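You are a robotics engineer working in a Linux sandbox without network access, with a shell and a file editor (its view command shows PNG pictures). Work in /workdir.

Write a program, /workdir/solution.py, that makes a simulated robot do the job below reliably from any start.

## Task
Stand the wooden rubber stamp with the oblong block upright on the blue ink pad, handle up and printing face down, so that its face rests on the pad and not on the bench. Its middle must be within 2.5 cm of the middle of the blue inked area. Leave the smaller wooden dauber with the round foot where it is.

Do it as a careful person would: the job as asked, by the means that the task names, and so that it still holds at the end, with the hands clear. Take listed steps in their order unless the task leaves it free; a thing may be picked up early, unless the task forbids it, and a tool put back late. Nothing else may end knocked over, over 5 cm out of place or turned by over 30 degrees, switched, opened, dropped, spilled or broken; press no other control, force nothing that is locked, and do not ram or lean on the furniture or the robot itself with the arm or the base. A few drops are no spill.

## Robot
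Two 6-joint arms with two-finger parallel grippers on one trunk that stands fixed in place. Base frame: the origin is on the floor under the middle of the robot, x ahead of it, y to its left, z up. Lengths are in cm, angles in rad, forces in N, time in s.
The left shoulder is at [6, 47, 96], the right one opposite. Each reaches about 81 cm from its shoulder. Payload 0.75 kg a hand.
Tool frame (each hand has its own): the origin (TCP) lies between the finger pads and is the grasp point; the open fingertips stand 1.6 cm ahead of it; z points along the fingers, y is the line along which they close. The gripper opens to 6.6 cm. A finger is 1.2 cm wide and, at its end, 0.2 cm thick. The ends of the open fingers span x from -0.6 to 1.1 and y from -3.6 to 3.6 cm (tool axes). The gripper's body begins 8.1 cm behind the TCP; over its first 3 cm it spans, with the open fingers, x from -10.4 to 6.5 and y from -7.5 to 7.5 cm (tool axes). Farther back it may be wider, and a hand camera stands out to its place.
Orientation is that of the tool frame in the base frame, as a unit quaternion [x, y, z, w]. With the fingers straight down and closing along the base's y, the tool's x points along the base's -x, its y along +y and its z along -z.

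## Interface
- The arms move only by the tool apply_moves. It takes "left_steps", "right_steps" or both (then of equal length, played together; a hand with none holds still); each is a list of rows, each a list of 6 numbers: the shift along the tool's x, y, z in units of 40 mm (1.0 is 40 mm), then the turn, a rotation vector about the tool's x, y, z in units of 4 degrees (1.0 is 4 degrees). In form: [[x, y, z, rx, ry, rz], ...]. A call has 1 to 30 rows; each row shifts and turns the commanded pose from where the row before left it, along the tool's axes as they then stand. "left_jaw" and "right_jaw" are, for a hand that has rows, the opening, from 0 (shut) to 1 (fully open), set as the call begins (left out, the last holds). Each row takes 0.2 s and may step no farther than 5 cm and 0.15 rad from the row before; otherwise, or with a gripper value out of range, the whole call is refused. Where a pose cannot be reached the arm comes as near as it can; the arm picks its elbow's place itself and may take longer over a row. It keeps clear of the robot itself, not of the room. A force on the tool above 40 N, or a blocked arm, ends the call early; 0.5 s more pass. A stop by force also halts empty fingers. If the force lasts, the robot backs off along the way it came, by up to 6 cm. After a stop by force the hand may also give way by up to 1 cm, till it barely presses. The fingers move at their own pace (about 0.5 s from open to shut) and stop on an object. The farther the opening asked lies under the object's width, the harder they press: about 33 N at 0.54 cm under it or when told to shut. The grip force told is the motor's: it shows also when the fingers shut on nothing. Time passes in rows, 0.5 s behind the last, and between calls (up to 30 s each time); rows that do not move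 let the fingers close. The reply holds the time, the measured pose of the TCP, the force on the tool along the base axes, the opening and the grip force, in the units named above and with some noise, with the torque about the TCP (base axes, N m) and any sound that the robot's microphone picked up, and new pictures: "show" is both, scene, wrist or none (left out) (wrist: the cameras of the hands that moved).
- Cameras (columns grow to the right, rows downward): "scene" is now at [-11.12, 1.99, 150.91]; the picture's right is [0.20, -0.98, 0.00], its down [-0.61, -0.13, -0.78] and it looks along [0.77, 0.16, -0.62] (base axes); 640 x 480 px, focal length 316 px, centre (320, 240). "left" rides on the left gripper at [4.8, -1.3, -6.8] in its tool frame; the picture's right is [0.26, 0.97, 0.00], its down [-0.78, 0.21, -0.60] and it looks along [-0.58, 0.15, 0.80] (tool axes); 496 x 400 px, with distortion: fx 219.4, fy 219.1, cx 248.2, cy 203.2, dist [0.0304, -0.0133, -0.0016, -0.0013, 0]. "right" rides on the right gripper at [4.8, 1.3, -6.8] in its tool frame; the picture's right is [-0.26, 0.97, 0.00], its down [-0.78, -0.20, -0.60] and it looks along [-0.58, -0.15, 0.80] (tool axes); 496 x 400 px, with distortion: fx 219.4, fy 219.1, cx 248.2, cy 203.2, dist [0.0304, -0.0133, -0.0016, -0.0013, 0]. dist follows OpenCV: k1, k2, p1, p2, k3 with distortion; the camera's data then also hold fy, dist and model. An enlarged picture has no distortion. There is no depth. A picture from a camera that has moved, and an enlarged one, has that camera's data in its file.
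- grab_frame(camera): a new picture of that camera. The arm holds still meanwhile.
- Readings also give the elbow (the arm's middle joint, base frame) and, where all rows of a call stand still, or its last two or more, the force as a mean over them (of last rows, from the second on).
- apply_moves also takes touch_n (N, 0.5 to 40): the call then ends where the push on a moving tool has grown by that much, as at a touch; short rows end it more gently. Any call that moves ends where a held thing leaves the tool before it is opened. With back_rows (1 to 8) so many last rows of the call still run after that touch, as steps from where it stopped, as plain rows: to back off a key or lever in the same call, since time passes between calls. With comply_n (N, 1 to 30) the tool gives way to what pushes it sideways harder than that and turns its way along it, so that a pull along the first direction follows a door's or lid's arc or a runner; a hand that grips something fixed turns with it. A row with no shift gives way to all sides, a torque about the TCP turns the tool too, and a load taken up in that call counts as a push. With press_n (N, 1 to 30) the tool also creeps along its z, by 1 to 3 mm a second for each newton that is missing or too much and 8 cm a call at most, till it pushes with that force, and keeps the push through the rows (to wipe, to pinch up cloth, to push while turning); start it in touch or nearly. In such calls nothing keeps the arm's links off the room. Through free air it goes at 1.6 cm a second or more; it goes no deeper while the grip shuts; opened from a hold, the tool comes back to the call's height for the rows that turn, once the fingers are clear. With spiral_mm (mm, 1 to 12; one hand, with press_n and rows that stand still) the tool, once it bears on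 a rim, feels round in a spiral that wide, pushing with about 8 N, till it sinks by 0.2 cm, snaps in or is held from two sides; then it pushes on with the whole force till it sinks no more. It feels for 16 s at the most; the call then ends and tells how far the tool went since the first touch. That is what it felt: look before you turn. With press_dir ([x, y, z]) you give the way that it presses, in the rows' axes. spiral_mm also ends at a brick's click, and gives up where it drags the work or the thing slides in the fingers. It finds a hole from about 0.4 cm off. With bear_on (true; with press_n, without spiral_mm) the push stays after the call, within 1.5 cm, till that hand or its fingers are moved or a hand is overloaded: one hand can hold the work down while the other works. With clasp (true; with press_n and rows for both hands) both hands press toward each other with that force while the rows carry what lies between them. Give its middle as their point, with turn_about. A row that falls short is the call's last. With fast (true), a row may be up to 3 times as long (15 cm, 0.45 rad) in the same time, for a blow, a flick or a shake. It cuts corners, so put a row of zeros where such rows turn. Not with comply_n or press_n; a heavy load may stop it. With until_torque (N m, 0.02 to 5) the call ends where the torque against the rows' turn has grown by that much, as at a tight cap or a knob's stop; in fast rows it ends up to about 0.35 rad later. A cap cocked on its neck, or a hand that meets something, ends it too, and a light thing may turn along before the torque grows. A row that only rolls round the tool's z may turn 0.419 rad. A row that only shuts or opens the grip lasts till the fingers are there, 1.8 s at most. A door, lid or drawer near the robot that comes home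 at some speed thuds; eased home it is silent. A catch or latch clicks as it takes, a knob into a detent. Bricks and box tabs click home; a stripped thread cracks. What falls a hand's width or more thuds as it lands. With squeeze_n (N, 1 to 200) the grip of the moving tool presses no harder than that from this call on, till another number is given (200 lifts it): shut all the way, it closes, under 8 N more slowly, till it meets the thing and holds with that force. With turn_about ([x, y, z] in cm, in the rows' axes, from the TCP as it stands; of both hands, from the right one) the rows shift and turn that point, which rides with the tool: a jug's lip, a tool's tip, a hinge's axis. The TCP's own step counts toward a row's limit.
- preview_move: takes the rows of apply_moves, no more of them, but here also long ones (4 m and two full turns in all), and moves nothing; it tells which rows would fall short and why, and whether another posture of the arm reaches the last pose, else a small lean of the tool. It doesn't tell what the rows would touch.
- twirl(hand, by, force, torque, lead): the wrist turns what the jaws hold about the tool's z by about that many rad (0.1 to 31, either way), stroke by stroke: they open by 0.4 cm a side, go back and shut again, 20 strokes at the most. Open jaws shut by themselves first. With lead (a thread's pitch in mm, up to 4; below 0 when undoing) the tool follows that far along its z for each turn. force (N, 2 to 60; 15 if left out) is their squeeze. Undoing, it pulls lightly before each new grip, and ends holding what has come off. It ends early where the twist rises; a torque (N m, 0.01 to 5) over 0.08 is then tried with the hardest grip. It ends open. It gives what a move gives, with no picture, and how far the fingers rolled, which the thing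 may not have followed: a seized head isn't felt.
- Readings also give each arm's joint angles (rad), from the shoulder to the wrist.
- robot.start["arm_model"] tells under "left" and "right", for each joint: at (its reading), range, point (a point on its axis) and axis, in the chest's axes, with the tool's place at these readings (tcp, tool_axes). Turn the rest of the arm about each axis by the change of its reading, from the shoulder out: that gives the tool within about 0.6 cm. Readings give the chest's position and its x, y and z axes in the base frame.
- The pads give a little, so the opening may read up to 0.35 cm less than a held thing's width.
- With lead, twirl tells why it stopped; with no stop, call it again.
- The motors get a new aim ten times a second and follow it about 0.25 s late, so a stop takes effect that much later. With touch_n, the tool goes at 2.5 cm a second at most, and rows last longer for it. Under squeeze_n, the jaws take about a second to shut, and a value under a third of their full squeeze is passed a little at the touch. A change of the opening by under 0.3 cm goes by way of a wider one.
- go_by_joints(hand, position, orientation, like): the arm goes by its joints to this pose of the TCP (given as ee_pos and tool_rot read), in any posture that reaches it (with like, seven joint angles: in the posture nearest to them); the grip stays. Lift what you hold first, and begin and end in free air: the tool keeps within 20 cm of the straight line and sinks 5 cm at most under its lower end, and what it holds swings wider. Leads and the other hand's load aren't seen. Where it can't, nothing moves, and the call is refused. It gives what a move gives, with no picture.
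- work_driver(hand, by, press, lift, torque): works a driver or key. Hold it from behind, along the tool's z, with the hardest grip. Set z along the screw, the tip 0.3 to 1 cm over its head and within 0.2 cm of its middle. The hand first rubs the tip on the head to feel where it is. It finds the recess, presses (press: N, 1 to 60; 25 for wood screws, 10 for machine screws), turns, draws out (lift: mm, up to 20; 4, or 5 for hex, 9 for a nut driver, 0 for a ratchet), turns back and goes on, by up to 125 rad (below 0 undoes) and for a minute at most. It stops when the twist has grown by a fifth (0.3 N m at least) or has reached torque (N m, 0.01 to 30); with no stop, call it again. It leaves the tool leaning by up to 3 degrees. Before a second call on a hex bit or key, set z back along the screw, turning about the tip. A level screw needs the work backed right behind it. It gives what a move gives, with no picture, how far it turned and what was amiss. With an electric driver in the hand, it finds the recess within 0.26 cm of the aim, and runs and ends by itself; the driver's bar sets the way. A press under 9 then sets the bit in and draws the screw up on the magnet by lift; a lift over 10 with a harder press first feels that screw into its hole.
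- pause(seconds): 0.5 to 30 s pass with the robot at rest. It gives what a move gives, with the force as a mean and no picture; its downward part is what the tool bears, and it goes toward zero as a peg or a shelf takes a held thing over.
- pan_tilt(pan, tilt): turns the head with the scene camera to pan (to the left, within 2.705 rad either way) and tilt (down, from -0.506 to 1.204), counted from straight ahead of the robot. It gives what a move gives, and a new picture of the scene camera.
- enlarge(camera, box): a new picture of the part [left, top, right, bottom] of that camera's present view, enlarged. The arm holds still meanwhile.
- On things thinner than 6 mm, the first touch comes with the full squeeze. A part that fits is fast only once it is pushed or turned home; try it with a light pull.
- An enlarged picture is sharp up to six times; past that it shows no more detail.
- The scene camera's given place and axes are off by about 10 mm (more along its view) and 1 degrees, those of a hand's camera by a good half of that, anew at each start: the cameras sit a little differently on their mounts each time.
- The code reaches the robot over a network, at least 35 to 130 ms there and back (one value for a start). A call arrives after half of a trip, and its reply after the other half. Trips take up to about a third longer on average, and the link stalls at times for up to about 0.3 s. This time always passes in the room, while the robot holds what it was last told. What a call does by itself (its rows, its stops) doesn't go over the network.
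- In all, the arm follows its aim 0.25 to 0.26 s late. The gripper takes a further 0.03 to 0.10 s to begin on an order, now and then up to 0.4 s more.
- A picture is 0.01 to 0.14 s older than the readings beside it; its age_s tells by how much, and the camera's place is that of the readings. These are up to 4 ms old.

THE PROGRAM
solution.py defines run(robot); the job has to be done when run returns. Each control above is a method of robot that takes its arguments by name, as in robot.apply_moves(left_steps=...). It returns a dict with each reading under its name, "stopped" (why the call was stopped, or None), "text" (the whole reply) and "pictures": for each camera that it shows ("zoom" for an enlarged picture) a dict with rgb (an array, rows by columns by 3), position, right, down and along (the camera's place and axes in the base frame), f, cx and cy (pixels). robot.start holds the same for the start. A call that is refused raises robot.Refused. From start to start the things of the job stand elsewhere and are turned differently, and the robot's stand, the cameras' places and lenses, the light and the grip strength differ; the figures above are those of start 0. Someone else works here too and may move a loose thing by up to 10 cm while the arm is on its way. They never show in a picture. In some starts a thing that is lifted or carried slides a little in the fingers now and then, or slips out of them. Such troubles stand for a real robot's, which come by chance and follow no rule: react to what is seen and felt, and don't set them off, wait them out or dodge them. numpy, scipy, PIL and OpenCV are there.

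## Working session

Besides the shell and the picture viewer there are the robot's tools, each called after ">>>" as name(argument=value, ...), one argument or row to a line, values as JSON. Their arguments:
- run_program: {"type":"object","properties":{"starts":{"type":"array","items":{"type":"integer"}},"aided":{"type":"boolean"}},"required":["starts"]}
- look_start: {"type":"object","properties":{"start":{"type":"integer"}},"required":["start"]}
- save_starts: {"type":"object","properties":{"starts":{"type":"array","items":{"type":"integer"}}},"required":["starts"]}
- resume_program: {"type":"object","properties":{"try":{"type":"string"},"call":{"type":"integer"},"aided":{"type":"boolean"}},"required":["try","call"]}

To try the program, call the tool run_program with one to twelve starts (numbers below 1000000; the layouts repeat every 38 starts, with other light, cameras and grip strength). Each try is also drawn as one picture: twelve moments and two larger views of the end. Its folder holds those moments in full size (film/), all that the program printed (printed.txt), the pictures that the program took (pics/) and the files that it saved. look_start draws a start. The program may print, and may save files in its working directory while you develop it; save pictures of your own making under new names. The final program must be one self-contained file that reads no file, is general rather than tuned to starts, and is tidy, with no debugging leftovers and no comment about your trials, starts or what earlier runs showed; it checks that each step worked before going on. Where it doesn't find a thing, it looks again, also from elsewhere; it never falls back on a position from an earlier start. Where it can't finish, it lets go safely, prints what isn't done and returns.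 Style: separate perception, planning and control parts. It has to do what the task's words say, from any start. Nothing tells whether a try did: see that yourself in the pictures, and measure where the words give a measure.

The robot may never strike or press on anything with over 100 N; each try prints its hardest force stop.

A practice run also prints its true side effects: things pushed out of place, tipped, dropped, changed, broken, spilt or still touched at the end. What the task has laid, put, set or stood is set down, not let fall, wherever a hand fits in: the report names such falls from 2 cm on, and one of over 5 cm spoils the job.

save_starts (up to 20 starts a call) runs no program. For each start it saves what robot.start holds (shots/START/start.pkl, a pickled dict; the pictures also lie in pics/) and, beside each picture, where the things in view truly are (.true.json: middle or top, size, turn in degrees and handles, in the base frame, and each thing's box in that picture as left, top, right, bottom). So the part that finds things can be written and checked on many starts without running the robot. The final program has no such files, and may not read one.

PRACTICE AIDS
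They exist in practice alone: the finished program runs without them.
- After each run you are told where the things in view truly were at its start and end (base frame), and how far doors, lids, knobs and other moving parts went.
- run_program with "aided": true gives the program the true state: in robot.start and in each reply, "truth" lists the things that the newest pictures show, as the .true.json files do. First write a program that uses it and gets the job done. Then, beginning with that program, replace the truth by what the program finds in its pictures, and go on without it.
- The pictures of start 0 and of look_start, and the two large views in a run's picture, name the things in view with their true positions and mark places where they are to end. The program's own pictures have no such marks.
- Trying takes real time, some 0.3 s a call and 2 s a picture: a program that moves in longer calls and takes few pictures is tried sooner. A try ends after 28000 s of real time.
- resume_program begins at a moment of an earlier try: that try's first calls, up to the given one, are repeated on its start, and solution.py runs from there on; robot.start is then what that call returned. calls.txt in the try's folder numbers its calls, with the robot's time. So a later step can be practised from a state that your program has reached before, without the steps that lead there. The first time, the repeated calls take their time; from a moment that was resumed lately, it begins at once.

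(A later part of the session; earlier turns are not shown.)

>>> run_program(
  starts=[7,13,16,18,3,8,9,10,12,15,17,19],
  aided=true,
)

```text
start 7: the program crashed; ended at 53 s after 31 calls; force stops 0; side effects: stamp is still touched; picture: runs/010_start7/film.png
truly, at the start (base frame, cm): rubber stamp middle [59.8, 10.5, 86.6], turned -39.0 degrees; ink pad top [59.9, 21.4, 86.4], turned 129.0 degrees; ink pad middle [57.1, 19.2, 85.8], turned 129.0 degrees; surface plate middle [59.4, -6.0, 86.5], turned -90.0 degrees
truly, at the end (base frame, cm): rubber stamp middle [60.7, 9.9, 88.4], turned -30.0 degrees; ink pad top [59.9, 21.4, 86.4], turned 129.0 degrees; ink pad middle [57.1, 19.2, 85.8], turned 129.0 degrees; surface plate middle [59.4, -6.0, 86.5], turned -90.0 degrees; parts tray middle [82.4, 20.0, 86.4], turned -90.0 degrees; honed ring middle [86.6, 11.5, 86.5], turned -59.0 degrees; job card middle [80.0, -6.0, 85.0], its own corners [[75.9, 0.1, 85.0], [76.5, -12.6, 85.0], [84.1, -12.2, 85.0], [83.5, 0.5, 85.1]], 100% lying open; honed ring middle [86.6, 20.0, 86.5], turned -109.0 degrees; honed ring middle [86.7, 28.5, 86.5], turned -70.0 degrees; scouring pad middle [100.9, 2.0, 85.5], turned 0.0 degrees; scrap tin middle [83.0, -23.0, 88.0], turned -90.0 degrees; felt dauber middle [98.4, 34.0, 88.4], turned -90.0 degrees; sponge middle [99.4, -10.0, 86.6]
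Traceback (most recent call last):
  File "solution.py", line 3, in run
    def run(robot): tracer.run(robot)
                    ~~~~~~~~~~^^^^^^^
  File "/workdir/tracer.py", line 70, in run
    try: core.run(robot)
         ~~~~~~~~^^^^^^^
  File "/workdir/core.py", line 1280, in run
    transfer.carry_out()
    ~~~~~~~~~~~~~~~~~~^^
  File "/workdir/core.py", line 1121, in carry_out
    self.set_down(self.carry())
                  ~~~~~~~~~~^^
  File "/workdir/tracer.py", line 34, in g
    t=time.process_time();r=f(*a,**k);ST['dt']=time.process_time()-t
                            ~^^^^^^^^
  File "/workdir/core.py", line 1200, in carry
    view = self.check_hold()
  File "/workdir/core.py", line 1182, in check_hold
    seen = track_held(view, self.held, self.leg.grasp.pinch)
  File "/workdir/tracer.py", line 34, in g
    t=time.process_time();r=f(*a,**k);ST['dt']=time.process_time()-t
                            ~^^^^^^^^
  File "/workdir/core.py", line 497, in track_held
    other = best(track(view, STAMP, mask, nudged(held, 0, Y * angle * DEG, pivot), 0.7, swing, pivot=pivot)
  File "/workdir/core.py", line 327, in best
    return max(sightings, key=lambda s: s.match, default=Sighting(np.eye(4), 0.0))
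  File "/workdir/core.py", line 497, in <genexpr>
    other = best(track(view, STAMP, mask, nudged(held, 0, Y * angle * DEG, pivot), 0.7, swing, pivot=pivot)
                 ~~~~~^^^^^^^^^^^^^^^^^^^^^^^^^^^^^^^^^^^^^^^^^^^^^^^^^^^^^^^^^^^^^^^^^^^^^^^^^^^^^^^^^^^^^
  File "/workdir/tracer.py", line 35, in g
    if after: after(r,*a,**k)
              ~~~~~^^^^^^^^^^
TypeError: a_track() got an unexpected keyword argument 'pivot'

start 13: the program crashed; ended at 45 s after 29 calls; force stops 0; side effects: stamp is still touched; picture: runs/010_start13/film.png
truly, at the start (base frame, cm): rubber stamp middle [67.0, -5.0, 86.8], turned 1.0 degrees; ink pad top [59.8, -2.4, 86.4], turned -77.0 degrees; ink pad middle [63.3, -1.6, 85.8], turned -77.0 degrees
truly, at the end (base frame, cm): rubber stamp middle [66.8, -4.6, 89.0], turned 11.0 degrees; ink pad top [59.7, -2.6, 86.4], turned -78.0 degrees; ink pad middle [63.2, -1.8, 85.8], turned -78.0 degrees; surface plate middle [68.0, -27.2, 86.5], turned -90.0 degrees; parts tray middle [91.0, -1.2, 86.4], turned -90.0 degrees; honed ring middle [95.2, -9.7, 86.5], turned -59.0 degrees; job card middle [85.0, -31.0, 85.0], its own corners [[80.9, -24.9, 85.0], [81.5, -37.5, 85.0], [89.1, -37.1, 85.0], [88.5, -24.5, 85.1]], 100% lying open; honed ring middle [95.2, -1.2, 86.5], turned -109.0 degrees; honed ring middle [95.3, 7.3, 86.5], turned -70.0 degrees
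Traceback (most recent call last):
  File "solution.py", line 3, in run
    def run(robot): tracer.run(robot)
                    ~~~~~~~~~~^^^^^^^
  File "/workdir/tracer.py", line 70, in run
    try: core.run(robot)
         ~~~~~~~~^^^^^^^
  File "/workdir/core.py", line 1280, in run
    transfer.carry_out()
    ~~~~~~~~~~~~~~~~~~^^
  File "/workdir/core.py", line 1121, in carry_out
    self.set_down(self.carry())
                  ~~~~~~~~~~^^
  File "/workdir/tracer.py", line 34, in g
    t=time.process_time();r=f(*a,**k);ST['dt']=time.process_time()-t
                            ~^^^^^^^^
  File "/workdir/core.py", line 1200, in carry
    view = self.check_hold()
  File "/workdir/core.py", line 1182, in check_hold
    seen = track_held(view, self.held, self.leg.grasp.pinch)
  File "/workdir/tracer.py", line 34, in g
    t=time.process_time();r=f(*a,**k);ST['dt']=time.process_time()-t
                            ~^^^^^^^^
  File "/workdir/core.py", line 497, in track_held
    other = best(track(view, STAMP, mask, nudged(held, 0, Y * angle * DEG, pivot), 0.7, swing, pivot=pivot)
  File "/workdir/core.py", line 327, in best
    return max(sightings, key=lambda s: s.match, default=Sighting(np.eye(4), 0.0))
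  File "/workdir/core.py", line 497, in <genexpr>
    other = best(track(view, STAMP, mask, nudged(held, 0, Y * angle * DEG, pivot), 0.7, swing, pivot=pivot)
                 ~~~~~^^^^^^^^^^^^^^^^^^^^^^^^^^^^^^^^^^^^^^^^^^^^^^^^^^^^^^^^^^^^^^^^^^^^^^^^^^^^^^^^^^^^^
  File "/workdir/tracer.py", line 35, in g
    if after: after(r,*a,**k)
              ~~~~~^^^^^^^^^^
TypeError: a_track() got an unexpected keyword argument 'pivot'

start 16: the program crashed; ended at 50 s after 31 calls; force stops 0; side effects: stamp is still touched; picture: runs/010_start16/film.png
truly, at the start (base frame, cm): rubber stamp middle [58.0, -13.2, 86.8], turned -4.0 degrees; ink pad top [52.1, -3.9, 86.4], turned -129.0 degrees; ink pad middle [54.9, -6.2, 85.8], turned -129.0 degrees; surface plate middle [58.4, -26.0, 86.5], turned -90.0 degrees
truly, at the end (base frame, cm): rubber stamp middle [58.3, -13.0, 88.4], turned -2.0 degrees; ink pad top [52.1, -3.9, 86.4], turned -129.0 degrees; ink pad middle [54.9, -6.2, 85.8], turned -129.0 degrees; surface plate middle [58.4, -26.0, 86.5], turned -90.0 degrees; parts tray middle [81.4, 0.0, 86.4], turned -90.0 degrees; job card middle [80.0, -26.0, 85.0], its own corners [[75.9, -19.9, 85.0], [76.5, -32.6, 85.0], [84.1, -32.2, 85.0], [83.5, -19.5, 85.1]], 100% lying open; honed ring middle [85.6, -8.5, 86.5], turned -59.0 degrees; honed ring middle [85.6, 0.0, 86.5], turned -109.0 degrees; honed ring middle [85.7, 8.5, 86.5], turned -70.0 degrees; scrap tin middle [83.0, -43.0, 88.0], turned -90.0 degrees; scouring pad middle [99.9, -18.0, 85.5], turned 0.0 degrees; sponge middle [98.4, -30.0, 86.6]
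Traceback (most recent call last):
  File "solution.py", line 3, in run
    def run(robot): tracer.run(robot)
                    ~~~~~~~~~~^^^^^^^
  File "/workdir/tracer.py", line 70, in run
    try: core.run(robot)
         ~~~~~~~~^^^^^^^
  File "/workdir/core.py", line 1280, in run
    transfer.carry_out()
    ~~~~~~~~~~~~~~~~~~^^
  File "/workdir/core.py", line 1121, in carry_out
    self.set_down(self.carry())
                  ~~~~~~~~~~^^
  File "/workdir/tracer.py", line 34, in g
    t=time.process_time();r=f(*a,**k);ST['dt']=time.process_time()-t
                            ~^^^^^^^^
  File "/workdir/core.py", line 1200, in carry
    view = self.check_hold()
  File "/workdir/core.py", line 1182, in check_hold
    seen = track_held(view, self.held, self.leg.grasp.pinch)
  File "/workdir/tracer.py", line 34, in g
    t=time.process_time();r=f(*a,**k);ST['dt']=time.process_time()-t
                            ~^^^^^^^^
  File "/workdir/core.py", line 497, in track_held
    other = best(track(view, STAMP, mask, nudged(held, 0, Y * angle * DEG, pivot), 0.7, swing, pivot=pivot)
  File "/workdir/core.py", line 327, in best
    return max(sightings, key=lambda s: s.match, default=Sighting(np.eye(4), 0.0))
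  File "/workdir/core.py", line 497, in <genexpr>
    other = best(track(view, STAMP, mask, nudged(held, 0, Y * angle * DEG, pivot), 0.7, swing, pivot=pivot)
                 ~~~~~^^^^^^^^^^^^^^^^^^^^^^^^^^^^^^^^^^^^^^^^^^^^^^^^^^^^^^^^^^^^^^^^^^^^^^^^^^^^^^^^^^^^^
  File "/workdir/tracer.py", line 35, in g
    if after: after(r,*a,**k)
              ~~~~~^^^^^^^^^^
TypeError: a_track() got an unexpected keyword argument 'pivot'

start 18: the program crashed; ended at 73 s after 51 calls; force stops 0; side effects: stamp is still touched; picture: runs/010_start18/film.png
truly, at the start (base frame, cm): rubber stamp middle [69.1, -1.0, 86.6], turned 0.0 degrees; ink pad top [66.8, 16.8, 86.4], turned -148.0 degrees
truly, at the end (base frame, cm): rubber stamp middle [61.9, -2.7, 89.7], turned 0.0 degrees; ink pad top [66.8, 16.8, 86.4], turned -148.0 degrees; ink pad middle [68.7, 13.8, 85.8], turned -148.0 degrees; surface plate middle [70.1, -21.0, 86.5], turned -90.0 degrees; job card middle [85.0, -21.0, 85.0], its own corners [[80.9, -14.9, 85.0], [81.5, -27.6, 85.0], [89.1, -27.2, 85.0], [88.5, -14.5, 85.1]], 100% lying open; parts tray middle [93.1, 5.0, 86.4], turned -90.0 degrees; honed ring middle [97.3, -3.5, 86.5], turned -59.0 degrees; honed ring middle [97.3, 5.0, 86.5], turned -109.0 degrees; honed ring middle [97.4, 13.5, 86.5], turned -70.0 degrees
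Starting over: the stamp is not where it was.
Traceback (most recent call last):
  File "solution.py", line 3, in run
    def run(robot): tracer.run(robot)
                    ~~~~~~~~~~^^^^^^^
  File "/workdir/tracer.py", line 70, in run
    try: core.run(robot)
         ~~~~~~~~^^^^^^^
  File "/workdir/core.py", line 1280, in run
    transfer.carry_out()
    ~~~~~~~~~~~~~~~~~~^^
  File "/workdir/core.py", line 1121, in carry_out
    self.set_down(self.carry())
                  ~~~~~~~~~~^^
  File "/workdir/tracer.py", line 34, in g
    t=time.process_time();r=f(*a,**k);ST['dt']=time.process_time()-t
                            ~^^^^^^^^
  File "/workdir/core.py", line 1200, in carry
    view = self.check_hold()
  File "/workdir/core.py", line 1182, in check_hold
    seen = track_held(view, self.held, self.leg.grasp.pinch)
  File "/workdir/tracer.py", line 34, in g
    t=time.process_time();r=f(*a,**k);ST['dt']=time.process_time()-t
                            ~^^^^^^^^
  File "/workdir/core.py", line 497, in track_held
    other = best(track(view, STAMP, mask, nudged(held, 0, Y * angle * DEG, pivot), 0.7, swing, pivot=pivot)
  File "/workdir/core.py", line 327, in best
    return max(sightings, key=lambda s: s.match, default=Sighting(np.eye(4), 0.0))
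  File "/workdir/core.py", line 497, in <genexpr>
    other = best(track(view, STAMP, mask, nudged(held, 0, Y * angle * DEG, pivot), 0.7, swing, pivot=pivot)
                 ~~~~~^^^^^^^^^^^^^^^^^^^^^^^^^^^^^^^^^^^^^^^^^^^^^^^^^^^^^^^^^^^^^^^^^^^^^^^^^^^^^^^^^^^^^
  File "/workdir/tracer.py", line 35, in g
    if after: after(r,*a,**k)
              ~~~~~^^^^^^^^^^
TypeError: a_track() got an unexpected keyword argument 'pivot'

start 3: the program crashed; ended at 43 s after 27 calls; force stops 0; side effects: stamp is still touched; picture: runs/010_start3/film.png
truly, at the start (base frame, cm): rubber stamp middle [61.2, 6.1, 86.6], turned 18.0 degrees; ink pad top [68.4, 17.5, 86.4], turned 174.0 degrees
truly, at the end (base frame, cm): rubber stamp middle [61.7, 5.9, 88.7], turned 20.0 degrees; ink pad top [67.8, 17.7, 86.4], turned 177.0 degrees; ink pad middle [67.6, 14.1, 85.8], turned 177.0 degrees; surface plate middle [63.0, -14.3, 86.5], turned -90.0 degrees; parts tray middle [86.0, 11.7, 86.4], turned -90.0 degrees; honed ring middle [90.2, 11.7, 86.5], turned -109.0 degrees; honed ring middle [90.2, 3.2, 86.5], turned -59.0 degrees; job card middle [80.0, -16.0, 85.0], its own corners [[75.9, -9.9, 85.0], [76.5, -22.6, 85.0], [84.1, -22.2, 85.0], [83.5, -9.5, 85.1]], 100% lying open; honed ring middle [90.3, 20.2, 86.5], turned -70.0 degrees; felt dauber middle [102.0, 25.7, 88.4], turned -90.0 degrees
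Traceback (most recent call last):
  File "solution.py", line 3, in run
    def run(robot): tracer.run(robot)
                    ~~~~~~~~~~^^^^^^^
  File "/workdir/tracer.py", line 70, in run
    try: core.run(robot)
         ~~~~~~~~^^^^^^^
  File "/workdir/core.py", line 1280, in run
    transfer.carry_out()
    ~~~~~~~~~~~~~~~~~~^^
  File "/workdir/core.py", line 1121, in carry_out
    self.set_down(self.carry())
                  ~~~~~~~~~~^^
  File "/workdir/tracer.py", line 34, in g
    t=time.process_time();r=f(*a,**k);ST['dt']=time.process_time()-t
                            ~^^^^^^^^
  File "/workdir/core.py", line 1200, in carry
    view = self.check_hold()
  File "/workdir/core.py", line 1182, in check_hold
    seen = track_held(view, self.held, self.leg.grasp.pinch)
  File "/workdir/tracer.py", line 34, in g
    t=time.process_time();r=f(*a,**k);ST['dt']=time.process_time()-t
                            ~^^^^^^^^
  File "/workdir/core.py", line 497, in track_held
    other = best(track(view, STAMP, mask, nudged(held, 0, Y * angle * DEG, pivot), 0.7, swing, pivot=pivot)
  File "/workdir/core.py", line 327, in best
    return max(sightings, key=lambda s: s.match, default=Sighting(np.eye(4), 0.0))
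  File "/workdir/core.py", line 497, in <genexpr>
    other = best(track(view, STAMP, mask, nudged(held, 0, Y * angle * DEG, pivot), 0.7, swing, pivot=pivot)
                 ~~~~~^^^^^^^^^^^^^^^^^^^^^^^^^^^^^^^^^^^^^^^^^^^^^^^^^^^^^^^^^^^^^^^^^^^^^^^^^^^^^^^^^^^^^
  File "/workdir/tracer.py", line 35, in g
    if after: after(r,*a,**k)
              ~~~~~^^^^^^^^^^
TypeError: a_track() got an unexpected keyword argument 'pivot'

start 8: the program crashed; ended at 44 s after 29 calls; force stops 0; side effects: stamp is still touched; picture: runs/010_start8/film.png
truly, at the start (base frame, cm): rubber stamp middle [62.0, -5.9, 86.6], turned 0.0 degrees; ink pad top [61.2, 15.4, 86.4], turned -179.0 degrees; ink pad middle [61.3, 11.8, 85.8], turned -179.0 degrees
truly, at the end (base frame, cm): rubber stamp middle [62.2, -5.7, 88.5], turned 1.0 degrees; ink pad top [61.2, 15.4, 86.4], turned -179.0 degrees; surface plate middle [63.0, -26.0, 86.5], turned -90.0 degrees; ink pad middle [61.3, 11.8, 85.8], turned -179.0 degrees; parts tray middle [86.0, 0.0, 86.4], turned -90.0 degrees; honed ring middle [90.2, -8.5, 86.5], turned -59.0 degrees; job card middle [85.0, -26.0, 85.0], its own corners [[80.9, -19.9, 85.0], [81.5, -32.5, 85.0], [89.1, -32.1, 85.0], [88.5, -19.5, 85.1]], 100% lying open; honed ring middle [90.2, 0.0, 86.5], turned -109.0 degrees; honed ring middle [90.3, 8.5, 86.5], turned -70.0 degrees; scrap tin middle [88.0, -43.0, 88.0], turned -90.0 degrees
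Traceback (most recent call last):
  File "solution.py", line 3, in run
    def run(robot): tracer.run(robot)
                    ~~~~~~~~~~^^^^^^^
  File "/workdir/tracer.py", line 70, in run
    try: core.run(robot)
         ~~~~~~~~^^^^^^^
  File "/workdir/core.py", line 1280, in run
    transfer.carry_out()
    ~~~~~~~~~~~~~~~~~~^^
  File "/workdir/core.py", line 1121, in carry_out
    self.set_down(self.carry())
                  ~~~~~~~~~~^^
  File "/workdir/tracer.py", line 34, in g
    t=time.process_time();r=f(*a,**k);ST['dt']=time.process_time()-t
                            ~^^^^^^^^
  File "/workdir/core.py", line 1200, in carry
    view = self.check_hold()
  File "/workdir/core.py", line 1182, in check_hold
    seen = track_held(view, self.held, self.leg.grasp.pinch)
  File "/workdir/tracer.py", line 34, in g
    t=time.process_time();r=f(*a,**k);ST['dt']=time.process_time()-t
                            ~^^^^^^^^
  File "/workdir/core.py", line 497, in track_held
    other = best(track(view, STAMP, mask, nudged(held, 0, Y * angle * DEG, pivot), 0.7, swing, pivot=pivot)
  File "/workdir/core.py", line 327, in best
    return max(sightings, key=lambda s: s.match, default=Sighting(np.eye(4), 0.0))
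  File "/workdir/core.py", line 497, in <genexpr>
    other = best(track(view, STAMP, mask, nudged(held, 0, Y * angle * DEG, pivot), 0.7, swing, pivot=pivot)
                 ~~~~~^^^^^^^^^^^^^^^^^^^^^^^^^^^^^^^^^^^^^^^^^^^^^^^^^^^^^^^^^^^^^^^^^^^^^^^^^^^^^^^^^^^^^
  File "/workdir/tracer.py", line 35, in g
    if after: after(r,*a,**k)
              ~~~~~^^^^^^^^^^
TypeError: a_track() got an unexpected keyword argument 'pivot'

start 9: the program crashed; ended at 68 s after 41 calls; force stops 0; side effects: stamp is still touched; picture: runs/010_start9/film.png
truly, at the start (base frame, cm): rubber stamp middle [62.0, 2.3, 86.6], turned 0.0 degrees; ink pad top [67.3, 11.9, 86.4], turned 85.0 degrees
truly, at the end (base frame, cm): rubber stamp middle [55.9, -2.8, 88.2], turned -6.0 degrees; ink pad top [67.3, 11.9, 86.4], turned 85.0 degrees; ink pad middle [63.7, 12.2, 85.8], turned 85.0 degrees; surface plate middle [63.0, -17.7, 86.5], turned -90.0 degrees; job card middle [80.0, -21.0, 85.0], its own corners [[75.9, -14.9, 85.0], [76.5, -27.6, 85.0], [84.1, -27.2, 85.0], [83.5, -14.5, 85.1]], 100% lying open; parts tray middle [86.0, 8.3, 86.4], turned -90.0 degrees; honed ring middle [90.2, -0.2, 86.5], turned -59.0 degrees; honed ring middle [90.2, 8.3, 86.5], turned -109.0 degrees; honed ring middle [90.3, 16.8, 86.5], turned -70.0 degrees
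Starting over: the stamp is not where it was.
Traceback (most recent call last):
  File "solution.py", line 3, in run
    def run(robot): tracer.run(robot)
                    ~~~~~~~~~~^^^^^^^
  File "/workdir/tracer.py", line 70, in run
    try: core.run(robot)
         ~~~~~~~~^^^^^^^
  File "/workdir/core.py", line 1280, in run
    transfer.carry_out()
    ~~~~~~~~~~~~~~~~~~^^
  File "/workdir/core.py", line 1121, in carry_out
    self.set_down(self.carry())
                  ~~~~~~~~~~^^
  File "/workdir/tracer.py", line 34, in g
    t=time.process_time();r=f(*a,**k);ST['dt']=time.process_time()-t
                            ~^^^^^^^^
  File "/workdir/core.py", line 1200, in carry
    view = self.check_hold()
  File "/workdir/core.py", line 1182, in check_hold
    seen = track_held(view, self.held, self.leg.grasp.pinch)
  File "/workdir/tracer.py", line 34, in g
    t=time.process_time();r=f(*a,**k);ST['dt']=time.process_time()-t
                            ~^^^^^^^^
  File "/workdir/core.py", line 497, in track_held
    other = best(track(view, STAMP, mask, nudged(held, 0, Y * angle * DEG, pivot), 0.7, swing, pivot=pivot)
  File "/workdir/core.py", line 327, in best
    return max(sightings, key=lambda s: s.match, default=Sighting(np.eye(4), 0.0))
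  File "/workdir/core.py", line 497, in <genexpr>
    other = best(track(view, STAMP, mask, nudged(held, 0, Y * angle * DEG, pivot), 0.7, swing, pivot=pivot)
                 ~~~~~^^^^^^^^^^^^^^^^^^^^^^^^^^^^^^^^^^^^^^^^^^^^^^^^^^^^^^^^^^^^^^^^^^^^^^^^^^^^^^^^^^^^^
  File "/workdir/tracer.py", line 35, in g
    if after: after(r,*a,**k)
              ~~~~~^^^^^^^^^^
TypeError: a_track() got an unexpected keyword argument 'pivot'

start 10: the program crashed; ended at 74 s after 47 calls; force stops 0; side effects: stamp is still touched; picture: runs/010_start10/film.png
truly, at the start (base frame, cm): rubber stamp middle [65.3, -5.9, 86.6], turned 0.0 degrees; ink pad top [64.1, 17.3, 86.4], turned 77.0 degrees
truly, at the end (base frame, cm): rubber stamp middle [57.5, -10.2, 90.0], turned 9.0 degrees; surface plate middle [66.3, -26.0, 86.5], turned -90.0 degrees; ink pad middle [60.6, 18.1, 85.8], turned 77.0 degrees; parts tray middle [89.3, 0.0, 86.4], turned -90.0 degrees; job card middle [85.0, -26.0, 85.0], its own corners [[80.9, -19.9, 85.0], [81.5, -32.5, 85.0], [89.1, -32.1, 85.0], [88.5, -19.5, 85.1]], 100% lying open; honed ring middle [93.5, -8.5, 86.5], turned -59.0 degrees; honed ring middle [93.5, 0.0, 86.5], turned -109.0 degrees; honed ring middle [93.6, 8.5, 86.5], turned -70.0 degrees
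Starting over: the stamp is not where it was.
Traceback (most recent call last):
  File "solution.py", line 3, in run
    def run(robot): tracer.run(robot)
                    ~~~~~~~~~~^^^^^^^
  File "/workdir/tracer.py", line 70, in run
    try: core.run(robot)
         ~~~~~~~~^^^^^^^
  File "/workdir/core.py", line 1280, in run
    transfer.carry_out()
    ~~~~~~~~~~~~~~~~~~^^
  File "/workdir/core.py", line 1121, in carry_out
    self.set_down(self.carry())
                  ~~~~~~~~~~^^
  File "/workdir/tracer.py", line 34, in g
    t=time.process_time();r=f(*a,**k);ST['dt']=time.process_time()-t
                            ~^^^^^^^^
  File "/workdir/core.py", line 1200, in carry
    view = self.check_hold()
  File "/workdir/core.py", line 1182, in check_hold
    seen = track_held(view, self.held, self.leg.grasp.pinch)
  File "/workdir/tracer.py", line 34, in g
    t=time.process_time();r=f(*a,**k);ST['dt']=time.process_time()-t
                            ~^^^^^^^^
  File "/workdir/core.py", line 497, in track_held
    other = best(track(view, STAMP, mask, nudged(held, 0, Y * angle * DEG, pivot), 0.7, swing, pivot=pivot)
  File "/workdir/core.py", line 327, in best
    return max(sightings, key=lambda s: s.match, default=Sighting(np.eye(4), 0.0))
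  File "/workdir/core.py", line 497, in <genexpr>
    other = best(track(view, STAMP, mask, nudged(held, 0, Y * angle * DEG, pivot), 0.7, swing, pivot=pivot)
                 ~~~~~^^^^^^^^^^^^^^^^^^^^^^^^^^^^^^^^^^^^^^^^^^^^^^^^^^^^^^^^^^^^^^^^^^^^^^^^^^^^^^^^^^^^^
  File "/workdir/tracer.py", line 35, in g
    if after: after(r,*a,**k)
              ~~~~~^^^^^^^^^^
TypeError: a_track() got an unexpected keyword argument 'pivot'

start 12: the program crashed; ended at 46 s after 29 calls; force stops 0; side effects: stamp is still touched; picture: runs/010_start12/film.png
truly, at the start (base frame, cm): rubber stamp middle [58.2, -11.0, 86.6], turned 0.0 degrees; ink pad top [58.1, 9.3, 86.4], turned -163.0 degrees; surface plate middle [59.2, -31.0, 86.5], turned -90.0 degrees; ink pad middle [59.2, 5.9, 85.8], turned -163.0 degrees
truly, at the end (base frame, cm): rubber stamp middle [58.7, -10.7, 88.9], turned 0.0 degrees; ink pad top [58.1, 9.3, 86.4], turned -163.0 degrees; surface plate middle [59.2, -31.0, 86.5], turned -90.0 degrees; ink pad middle [59.2, 5.9, 85.8], turned -163.0 degrees; parts tray middle [82.2, -5.0, 86.4], turned -90.0 degrees; job card middle [80.0, -31.0, 85.0], its own corners [[75.9, -24.9, 85.0], [76.5, -37.6, 85.0], [84.1, -37.2, 85.0], [83.5, -24.5, 85.1]], 100% lying open; honed ring middle [86.4, -13.5, 86.5], turned -59.0 degrees; honed ring middle [86.4, -5.0, 86.5], turned -109.0 degrees; honed ring middle [86.5, 3.5, 86.5], turned -70.0 degrees; scrap tin middle [83.0, -48.0, 88.0], turned -90.0 degrees
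Traceback (most recent call last):
  File "solution.py", line 3, in run
    def run(robot): tracer.run(robot)
                    ~~~~~~~~~~^^^^^^^
  File "/workdir/tracer.py", line 70, in run
    try: core.run(robot)
         ~~~~~~~~^^^^^^^
  File "/workdir/core.py", line 1280, in run
    transfer.carry_out()
    ~~~~~~~~~~~~~~~~~~^^
  File "/workdir/core.py", line 1121, in carry_out
    self.set_down(self.carry())
                  ~~~~~~~~~~^^
  File "/workdir/tracer.py", line 34, in g
    t=time.process_time();r=f(*a,**k);ST['dt']=time.process_time()-t
                            ~^^^^^^^^
  File "/workdir/core.py", line 1200, in carry
    view = self.check_hold()
  File "/workdir/core.py", line 1182, in check_hold
    seen = track_held(view, self.held, self.leg.grasp.pinch)
  File "/workdir/tracer.py", line 34, in g
    t=time.process_time();r=f(*a,**k);ST['dt']=time.process_time()-t
                            ~^^^^^^^^
  File "/workdir/core.py", line 497, in track_held
    other = best(track(view, STAMP, mask, nudged(held, 0, Y * angle * DEG, pivot), 0.7, swing, pivot=pivot)
  File "/workdir/core.py", line 327, in best
    return max(sightings, key=lambda s: s.match, default=Sighting(np.eye(4), 0.0))
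  File "/workdir/core.py", line 497, in <genexpr>
    other = best(track(view, STAMP, mask, nudged(held, 0, Y * angle * DEG, pivot), 0.7, swing, pivot=pivot)
                 ~~~~~^^^^^^^^^^^^^^^^^^^^^^^^^^^^^^^^^^^^^^^^^^^^^^^^^^^^^^^^^^^^^^^^^^^^^^^^^^^^^^^^^^^^^
  File "/workdir/tracer.py", line 35, in g
    if after: after(r,*a,**k)
              ~~~~~^^^^^^^^^^
TypeError: a_track() got an unexpected keyword argument 'pivot'

start 15: the program crashed; ended at 42 s after 27 calls; force stops 0; side effects: stamp is still touched; picture: runs/010_start15/film.png
truly, at the start (base frame, cm): rubber stamp middle [57.4, -6.0, 86.6], turned 0.0 degrees; ink pad top [55.6, 14.0, 86.4], turned 156.0 degrees; ink pad middle [54.1, 10.7, 85.8], turned 156.0 degrees
truly, at the end (base frame, cm): rubber stamp middle [57.8, -6.1, 88.0], turned -2.0 degrees; ink pad top [55.6, 14.0, 86.4], turned 156.0 degrees; ink pad middle [54.1, 10.7, 85.8], turned 156.0 degrees; surface plate middle [58.4, -26.0, 86.5], turned -90.0 degrees; parts tray middle [81.4, 0.0, 86.4], turned -90.0 degrees; honed ring middle [85.6, 0.0, 86.5], turned -109.0 degrees; honed ring middle [85.6, -8.5, 86.5], turned -59.0 degrees; honed ring middle [85.7, 8.5, 86.5], turned -70.0 degrees; job card middle [80.0, -26.0, 85.0], its own corners [[75.9, -19.9, 85.0], [76.5, -32.6, 85.0], [84.1, -32.2, 85.0], [83.5, -19.5, 85.1]], 100% lying open; felt dauber middle [97.4, 14.0, 88.4], turned -90.0 degrees; scouring pad middle [99.9, -18.0, 85.5], turned 0.0 degrees
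Traceback (most recent call last):
  File "solution.py", line 3, in run
    def run(robot): tracer.run(robot)
                    ~~~~~~~~~~^^^^^^^
  File "/workdir/tracer.py", line 70, in run
    try: core.run(robot)
         ~~~~~~~~^^^^^^^
  File "/workdir/core.py", line 1280, in run
    transfer.carry_out()
    ~~~~~~~~~~~~~~~~~~^^
  File "/workdir/core.py", line 1121, in carry_out
    self.set_down(self.carry())
                  ~~~~~~~~~~^^
  File "/workdir/tracer.py", line 34, in g
    t=time.process_time();r=f(*a,**k);ST['dt']=time.process_time()-t
                            ~^^^^^^^^
  File "/workdir/core.py", line 1200, in carry
    view = self.check_hold()
  File "/workdir/core.py", line 1182, in check_hold
    seen = track_held(view, self.held, self.leg.grasp.pinch)
  File "/workdir/tracer.py", line 34, in g
    t=time.process_time();r=f(*a,**k);ST['dt']=time.process_time()-t
                            ~^^^^^^^^
  File "/workdir/core.py", line 497, in track_held
    other = best(track(view, STAMP, mask, nudged(held, 0, Y * angle * DEG, pivot), 0.7, swing, pivot=pivot)
  File "/workdir/core.py", line 327, in best
    return max(sightings, key=lambda s: s.match, default=Sighting(np.eye(4), 0.0))
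  File "/workdir/core.py", line 497, in <genexpr>
    other = best(track(view, STAMP, mask, nudged(held, 0, Y * angle * DEG, pivot), 0.7, swing, pivot=pivot)
                 ~~~~~^^^^^^^^^^^^^^^^^^^^^^^^^^^^^^^^^^^^^^^^^^^^^^^^^^^^^^^^^^^^^^^^^^^^^^^^^^^^^^^^^^^^^
  File "/workdir/tracer.py", line 35, in g
    if after: after(r,*a,**k)
              ~~~~~^^^^^^^^^^
TypeError: a_track() got an unexpected keyword argument 'pivot'

start 17: the program crashed; ended at 42 s after 31 calls; force stops 0; side effects: none; picture: runs/010_start17/film.png
truly, at the start (base frame, cm): rubber stamp middle [57.2, -11.8, 86.6], turned 1.0 degrees; ink pad top [56.6, -2.0, 86.4], turned -99.0 degrees; surface plate middle [58.2, -31.0, 86.5], turned -90.0 degrees; ink pad middle [60.2, -2.6, 85.8], turned -99.0 degrees
truly, at the end (base frame, cm): rubber stamp middle [57.8, -11.4, 87.6], turned 6.0 degrees; ink pad top [56.6, -2.0, 86.4], turned -99.0 degrees; ink pad middle [60.2, -2.6, 85.8], turned -99.0 degrees; surface plate middle [58.2, -31.0, 86.5], turned -90.0 degrees; parts tray middle [81.2, -5.0, 86.4], turned -90.0 degrees; job card middle [80.0, -31.0, 85.0], its own corners [[75.9, -24.9, 85.0], [76.5, -37.6, 85.0], [84.1, -37.2, 85.0], [83.5, -24.5, 85.1]], 100% lying open; honed ring middle [85.4, -13.5, 86.5], turned -59.0 degrees; honed ring middle [85.4, -5.0, 86.5], turned -109.0 degrees; honed ring middle [85.5, 3.5, 86.5], turned -70.0 degrees; scrap tin middle [83.0, -48.0, 88.0], turned -90.0 degrees; scouring pad middle [99.7, -23.0, 85.5], turned 0.0 degrees
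Traceback (most recent call last):
  File "solution.py", line 3, in run
    def run(robot): tracer.run(robot)
                    ~~~~~~~~~~^^^^^^^
  File "/workdir/tracer.py", line 70, in run
    try: core.run(robot)
         ~~~~~~~~^^^^^^^
  File "/workdir/core.py", line 1280, in run
    transfer.carry_out()
    ~~~~~~~~~~~~~~~~~~^^
  File "/workdir/core.py", line 1121, in carry_out
    self.set_down(self.carry())
                  ~~~~~~~~~~^^
  File "/workdir/tracer.py", line 34, in g
    t=time.process_time();r=f(*a,**k);ST['dt']=time.process_time()-t
                            ~^^^^^^^^
  File "/workdir/core.py", line 1200, in carry
    view = self.check_hold()
  File "/workdir/core.py", line 1182, in check_hold
    seen = track_held(view, self.held, self.leg.grasp.pinch)
  File "/workdir/tracer.py", line 34, in g
    t=time.process_time();r=f(*a,**k);ST['dt']=time.process_time()-t
                            ~^^^^^^^^
  File "/workdir/core.py", line 497, in track_held
    other = best(track(view, STAMP, mask, nudged(held, 0, Y * angle * DEG, pivot), 0.7, swing, pivot=pivot)
  File "/workdir/core.py", line 327, in best
    return max(sightings, key=lambda s: s.match, default=Sighting(np.eye(4), 0.0))
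  File "/workdir/core.py", line 497, in <genexpr>
    other = best(track(view, STAMP, mask, nudged(held, 0, Y * angle * DEG, pivot), 0.7, swing, pivot=pivot)
                 ~~~~~^^^^^^^^^^^^^^^^^^^^^^^^^^^^^^^^^^^^^^^^^^^^^^^^^^^^^^^^^^^^^^^^^^^^^^^^^^^^^^^^^^^^^
  File "/workdir/tracer.py", line 35, in g
    if after: after(r,*a,**k)
              ~~~~~^^^^^^^^^^
TypeError: a_track() got an unexpected keyword argument 'pivot'

start 19: the program crashed; ended at 119 s after 80 calls; force stops 0; side effects: stamp is still touched; picture: runs/010_start19/film.png
truly, at the start (base frame, cm): rubber stamp middle [61.8, -1.7, 86.8], turned 4.0 degrees; ink pad top [56.3, 1.8, 86.4], turned -87.0 degrees; ink pad middle [59.9, 2.0, 85.8], turned -87.0 degrees
truly, at the end (base frame, cm): rubber stamp middle [63.1, -3.1, 87.4], turned 15.0 degrees; ink pad top [56.3, 1.0, 86.4], turned -88.0 degrees; ink pad middle [59.9, 1.2, 85.8], turned -88.0 degrees; surface plate middle [63.0, -22.3, 86.5], turned -90.0 degrees; parts tray middle [86.0, 3.7, 86.4], turned -90.0 degrees; honed ring middle [90.2, 3.7, 86.5], turned -109.0 degrees; honed ring middle [90.2, -4.8, 86.5], turned -59.0 degrees; honed ring middle [90.3, 12.2, 86.5], turned -70.0 degrees; job card middle [80.0, -26.0, 85.0], its own corners [[75.9, -19.9, 85.0], [76.5, -32.6, 85.0], [84.1, -32.2, 85.0], [83.5, -19.5, 85.1]], 100% lying open; felt dauber middle [102.0, 17.7, 88.4], turned -90.0 degrees; scouring pad middle [104.5, -14.3, 85.5], turned 0.0 degrees
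Starting over: the stamp is not where it was.
Starting over: the stamp is not where it was.
Traceback (most recent call last):
  File "solution.py", line 3, in run
    def run(robot): tracer.run(robot)
                    ~~~~~~~~~~^^^^^^^
  File "/workdir/tracer.py", line 70, in run
    try: core.run(robot)
         ~~~~~~~~^^^^^^^
  File "/workdir/core.py", line 1280, in run
    transfer.carry_out()
    ~~~~~~~~~~~~~~~~~~^^
  File "/workdir/core.py", line 1121, in carry_out
    self.set_down(self.carry())
                  ~~~~~~~~~~^^
  File "/workdir/tracer.py", line 34, in g
    t=time.process_time();r=f(*a,**k);ST['dt']=time.process_time()-t
                            ~^^^^^^^^
  File "/workdir/core.py", line 1200, in carry
    view = self.check_hold()
  File "/workdir/core.py", line 1182, in check_hold
    seen = track_held(view, self.held, self.leg.grasp.pinch)
  File "/workdir/tracer.py", line 34, in g
    t=time.process_time();r=f(*a,**k);ST['dt']=time.process_time()-t
                            ~^^^^^^^^
  File "/workdir/core.py", line 497, in track_held
    other = best(track(view, STAMP, mask, nudged(held, 0, Y * angle * DEG, pivot), 0.7, swing, pivot=pivot)
  File "/workdir/core.py", line 327, in best
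    return max(sightings, key=lambda s: s.match, default=Sighting(np.eye(4), 0.0))
  File "/workdir/core.py", line 497, in <genexpr>
    other = best(track(view, STAMP, mask, nudged(held, 0, Y * angle * DEG, pivot), 0.7, swing, pivot=pivot)
                 ~~~~~^^^^^^^^^^^^^^^^^^^^^^^^^^^^^^^^^^^^^^^^^^^^^^^^^^^^^^^^^^^^^^^^^^^^^^^^^^^^^^^^^^^^^
  File "/workdir/tracer.py", line 35, in g
    if after: after(r,*a,**k)
              ~~~~~^^^^^^^^^^
TypeError: a_track() got an unexpected keyword argument 'pivot'
```

```bash
cd /workdir && cat tracer.py && cat build.sh && cat wrapper.py && cat brief.sh
```

```text
"""dev only: wraps core with tracing"""
import pickle,time,functools,traceback,cv2,numpy as np
import core
from core import *
np.set_printoptions(precision=2,suppress=True,linewidth=200)
F=None;ST={'n':0,'truth':None,'k':0}
def T(*a): print(*a,file=F,flush=True)
def eul(t):
    z=t[:3,2];az=heading(z);dip=np.arcsin(-z[2]);r=rotvec_of(hand_rotation(az,dip).T@t[:3,:3])[2]
    return '%s az%.0f dip%.0f roll%.0f'%(t[:3,3],az/DEG,dip/DEG,r/DEG)
def sdesc(s): return 'mid %s yaw %.0f tilt %.0f roll %.0f'%(placed(s,STAMP_MIDDLE),nearest_rest(s)[1]/DEG,lean(s)/DEG,np.arcsin(s[2,0])/DEG)
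class Log:
    def __init__(s,robot): s._r=robot;s.start=robot.start;s.Refused=robot.Refused;s.log=[('start',{},robot.start)]
    def __getattr__(s,n):
        f=getattr(s._r,n)
        def g(**kw):
            r=f(**kw);s.log.append((n,kw,r));ST['n']+=1
            if n=='apply_moves':
                sd='left' if 'left_steps' in kw else 'right'
                extra=[l for l in r['text'].split('\n') if not l.startswith(('left_','right_','left joints allow','right joints allow','chest','clock','head'))]
                T('      #%d t%.1f %s rows%d p%s F%s w%.2f/%.0f'%(ST['n'],r['clock'],sd[0],len(kw[sd+'_steps']),r[sd+'_ee_pos'],np.round(r[sd+'_ft_force']).astype(int),r[sd+'_gripper_width'],r[sd+'_finger_force']),extra or '')
            for t in r.get('truth') or []:
                if t['name']=='rubber stamp':
                    d=(t['centre'],t['yaw'],t['tilt'],t['foot_top_z'][0])
                    if d!=ST['truth']: T('      TRUE stamp',*d);ST['truth']=d
                if t['name']=='ink pad' and 'top' in t and (t['top'],t['yaw'])!=ST.get('pad'): ST['pad']=(t['top'],t['yaw']);T('      TRUE pad',*ST['pad'])
            return r
        return g
def hook(owner,name,after=None,before=None):
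    f=getattr(owner,name)
    @functools.wraps(f)
    def g(*a,**k):
        if before: before(*a,**k)
        t=time.process_time();r=f(*a,**k);ST['dt']=time.process_time()-t
        if after: after(r,*a,**k)
        return r
    setattr(owner,name,g)
def overlay(view,shape,frame,mask,guess=None):
    im=np.clip(view.image[...,::-1],0,255).astype(np.uint8).copy()
    for m,c in ((view.hidden,(255,128,0)),(mask,(0,0,255)),(view.silhouette(shape,frame),(0,255,0))):
        b=border(m);im[b[:,1],b[:,0]]=c
    cv2.imwrite('ov_%03d%s.jpg'%(ST['n'],'' if shape is STAMP else 'p'),im)
def a_track(r,view,shape,mask,guess,*a):
    if ST.get('inheld'): return
    p=KNOB if shape is STAMP else np.zeros(3)
    T('    track#%d %s match %.3f at %s jump %s twist %s'%(ST['n'],'stamp' if shape is STAMP else 'pad',r.match,placed(r.frame,p),placed(r.frame,p)-placed(guess,p),rotvec_of(r.frame[:3,:3]@guess[:3,:3].T)/DEG));overlay(view,shape,r.frame,mask)
def a_held(r,view,held,pinch):
    ST['inheld']=0
    T('    held#%d match %.3f pinch %s twist %s'%(ST['n'],r.match,placed(r.frame,pinch),rotvec_of(r.frame[:3,:3]@held[:3,:3].T)/DEG));overlay(view,STAMP,r.frame,view.wood())
def a_leg(r,self,*a,**k):
    if r is None: return T('  LEG none')
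    p=self.placement(r.side,r.grasp.grip,r.grasp.width)
    T('  LEG %s %s cost %.1f (grasp %.1f) open %.1f %s -> %s %s [%.1fs]'%(r.side,'knob' if r.grasp.width>2 else 'block',r.cost,r.grasp.cost,r.grasp.opening,eul(self.scene.stamp@r.grasp.tool),'PAD' if p.on_pad else 'relay',eul(p.tool),ST['dt']))
def install():
    hook(core,'track',a_track);hook(core,'track_held',a_held,lambda *a:ST.update(inheld=1))
    hook(core,'calibrate_mount',lambda r,v:T('  mount',None if r is None else r[:3,3]-v[0].frame[:3,3]))
    hook(core,'locate_pad',lambda r,v,s:T('  pad match %.3f'%r.match,r.frame[:3,3],'yaw %.0f'%(heading(r.frame[:3,0])/DEG)))
    hook(core,'locate_stamp',lambda r,v,s,p:(T('  STAMP match %.3f'%r.match,sdesc(r.frame)),overlay(v,STAMP,r.frame,v.wood())))
    hook(Planner,'__init__',lambda r,s,*a:T('  planner %d relays [%.1fs]'%(len(s.relays),ST['dt'])))
    hook(Planner,'next_leg',a_leg)
    hook(Slack,'learn',lambda r,s,*a:T('    slack',s.shift,rotvec_of(s.rotation)/DEG))
    hook(Planner,'placement_as_held',lambda r,s,*a:T('    placement',r and '%s cost %.1f %s; stamp %s'%('PAD' if r.on_pad else 'relay',r.cost,eul(r.tool),sdesc(r.tool@a[1]))))
    hook(Arm,'play',lambda r,s,p,*a,**k:T('        err',s.reading[:3,3]-tool_pose(s.side,p[-1])[:3,3],'dq',np.round((s.joints-p[-1])*1e3).astype(int),'way',s.way,'lag',np.round(s.lag[s.way,range(6)]*1e3).astype(int)))
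    for n in ('hover','approach','take','carry','set_down','let_go','break_off'): hook(Transfer,n,before=lambda *a,n=n,**k:T('  --',n))
    hook(Transfer,'touch_down',lambda r,s,h:T('    touched at %.2f'%(s.arm.tool[2,3]-h)))
    core.print=lambda *a:(print(*a),T('PRINT',*a))
def run(robot):
    global F
    F=open('trace.txt','w');install();robot=Log(robot)
    try: core.run(robot)
    except BaseException:
        T(traceback.format_exc());raise
    finally: pickle.dump(robot.log,open('log.pkl','wb'))
#!/bin/bash
# build core.py from the parts; "final" makes it solution.py, otherwise the tracing wrapper is used
cd /workdir
python - <<'PY'
import glob
open('core.py','w').write('\n\n\n'.join(open(f).read().strip('\n') for f in sorted(glob.glob('src/[0-9]_*.py')))+'\n')
PY
if [ "$1" = final ]; then cp core.py solution.py; else cp wrapper.py solution.py; fi
python -c "import core"
import sys; sys.path.insert(0,'/workdir')
import tracer
def run(robot): tracer.run(robot)
#!/bin/bash
for d in "$@"; do echo "== $d stops=$(grep -c 'stopped in' $d/trace.txt)"; grep -E 'LEG|PRINT|touched|Error|mount None|STAMP' $d/trace.txt | uniq | cut -c1-175; done
```

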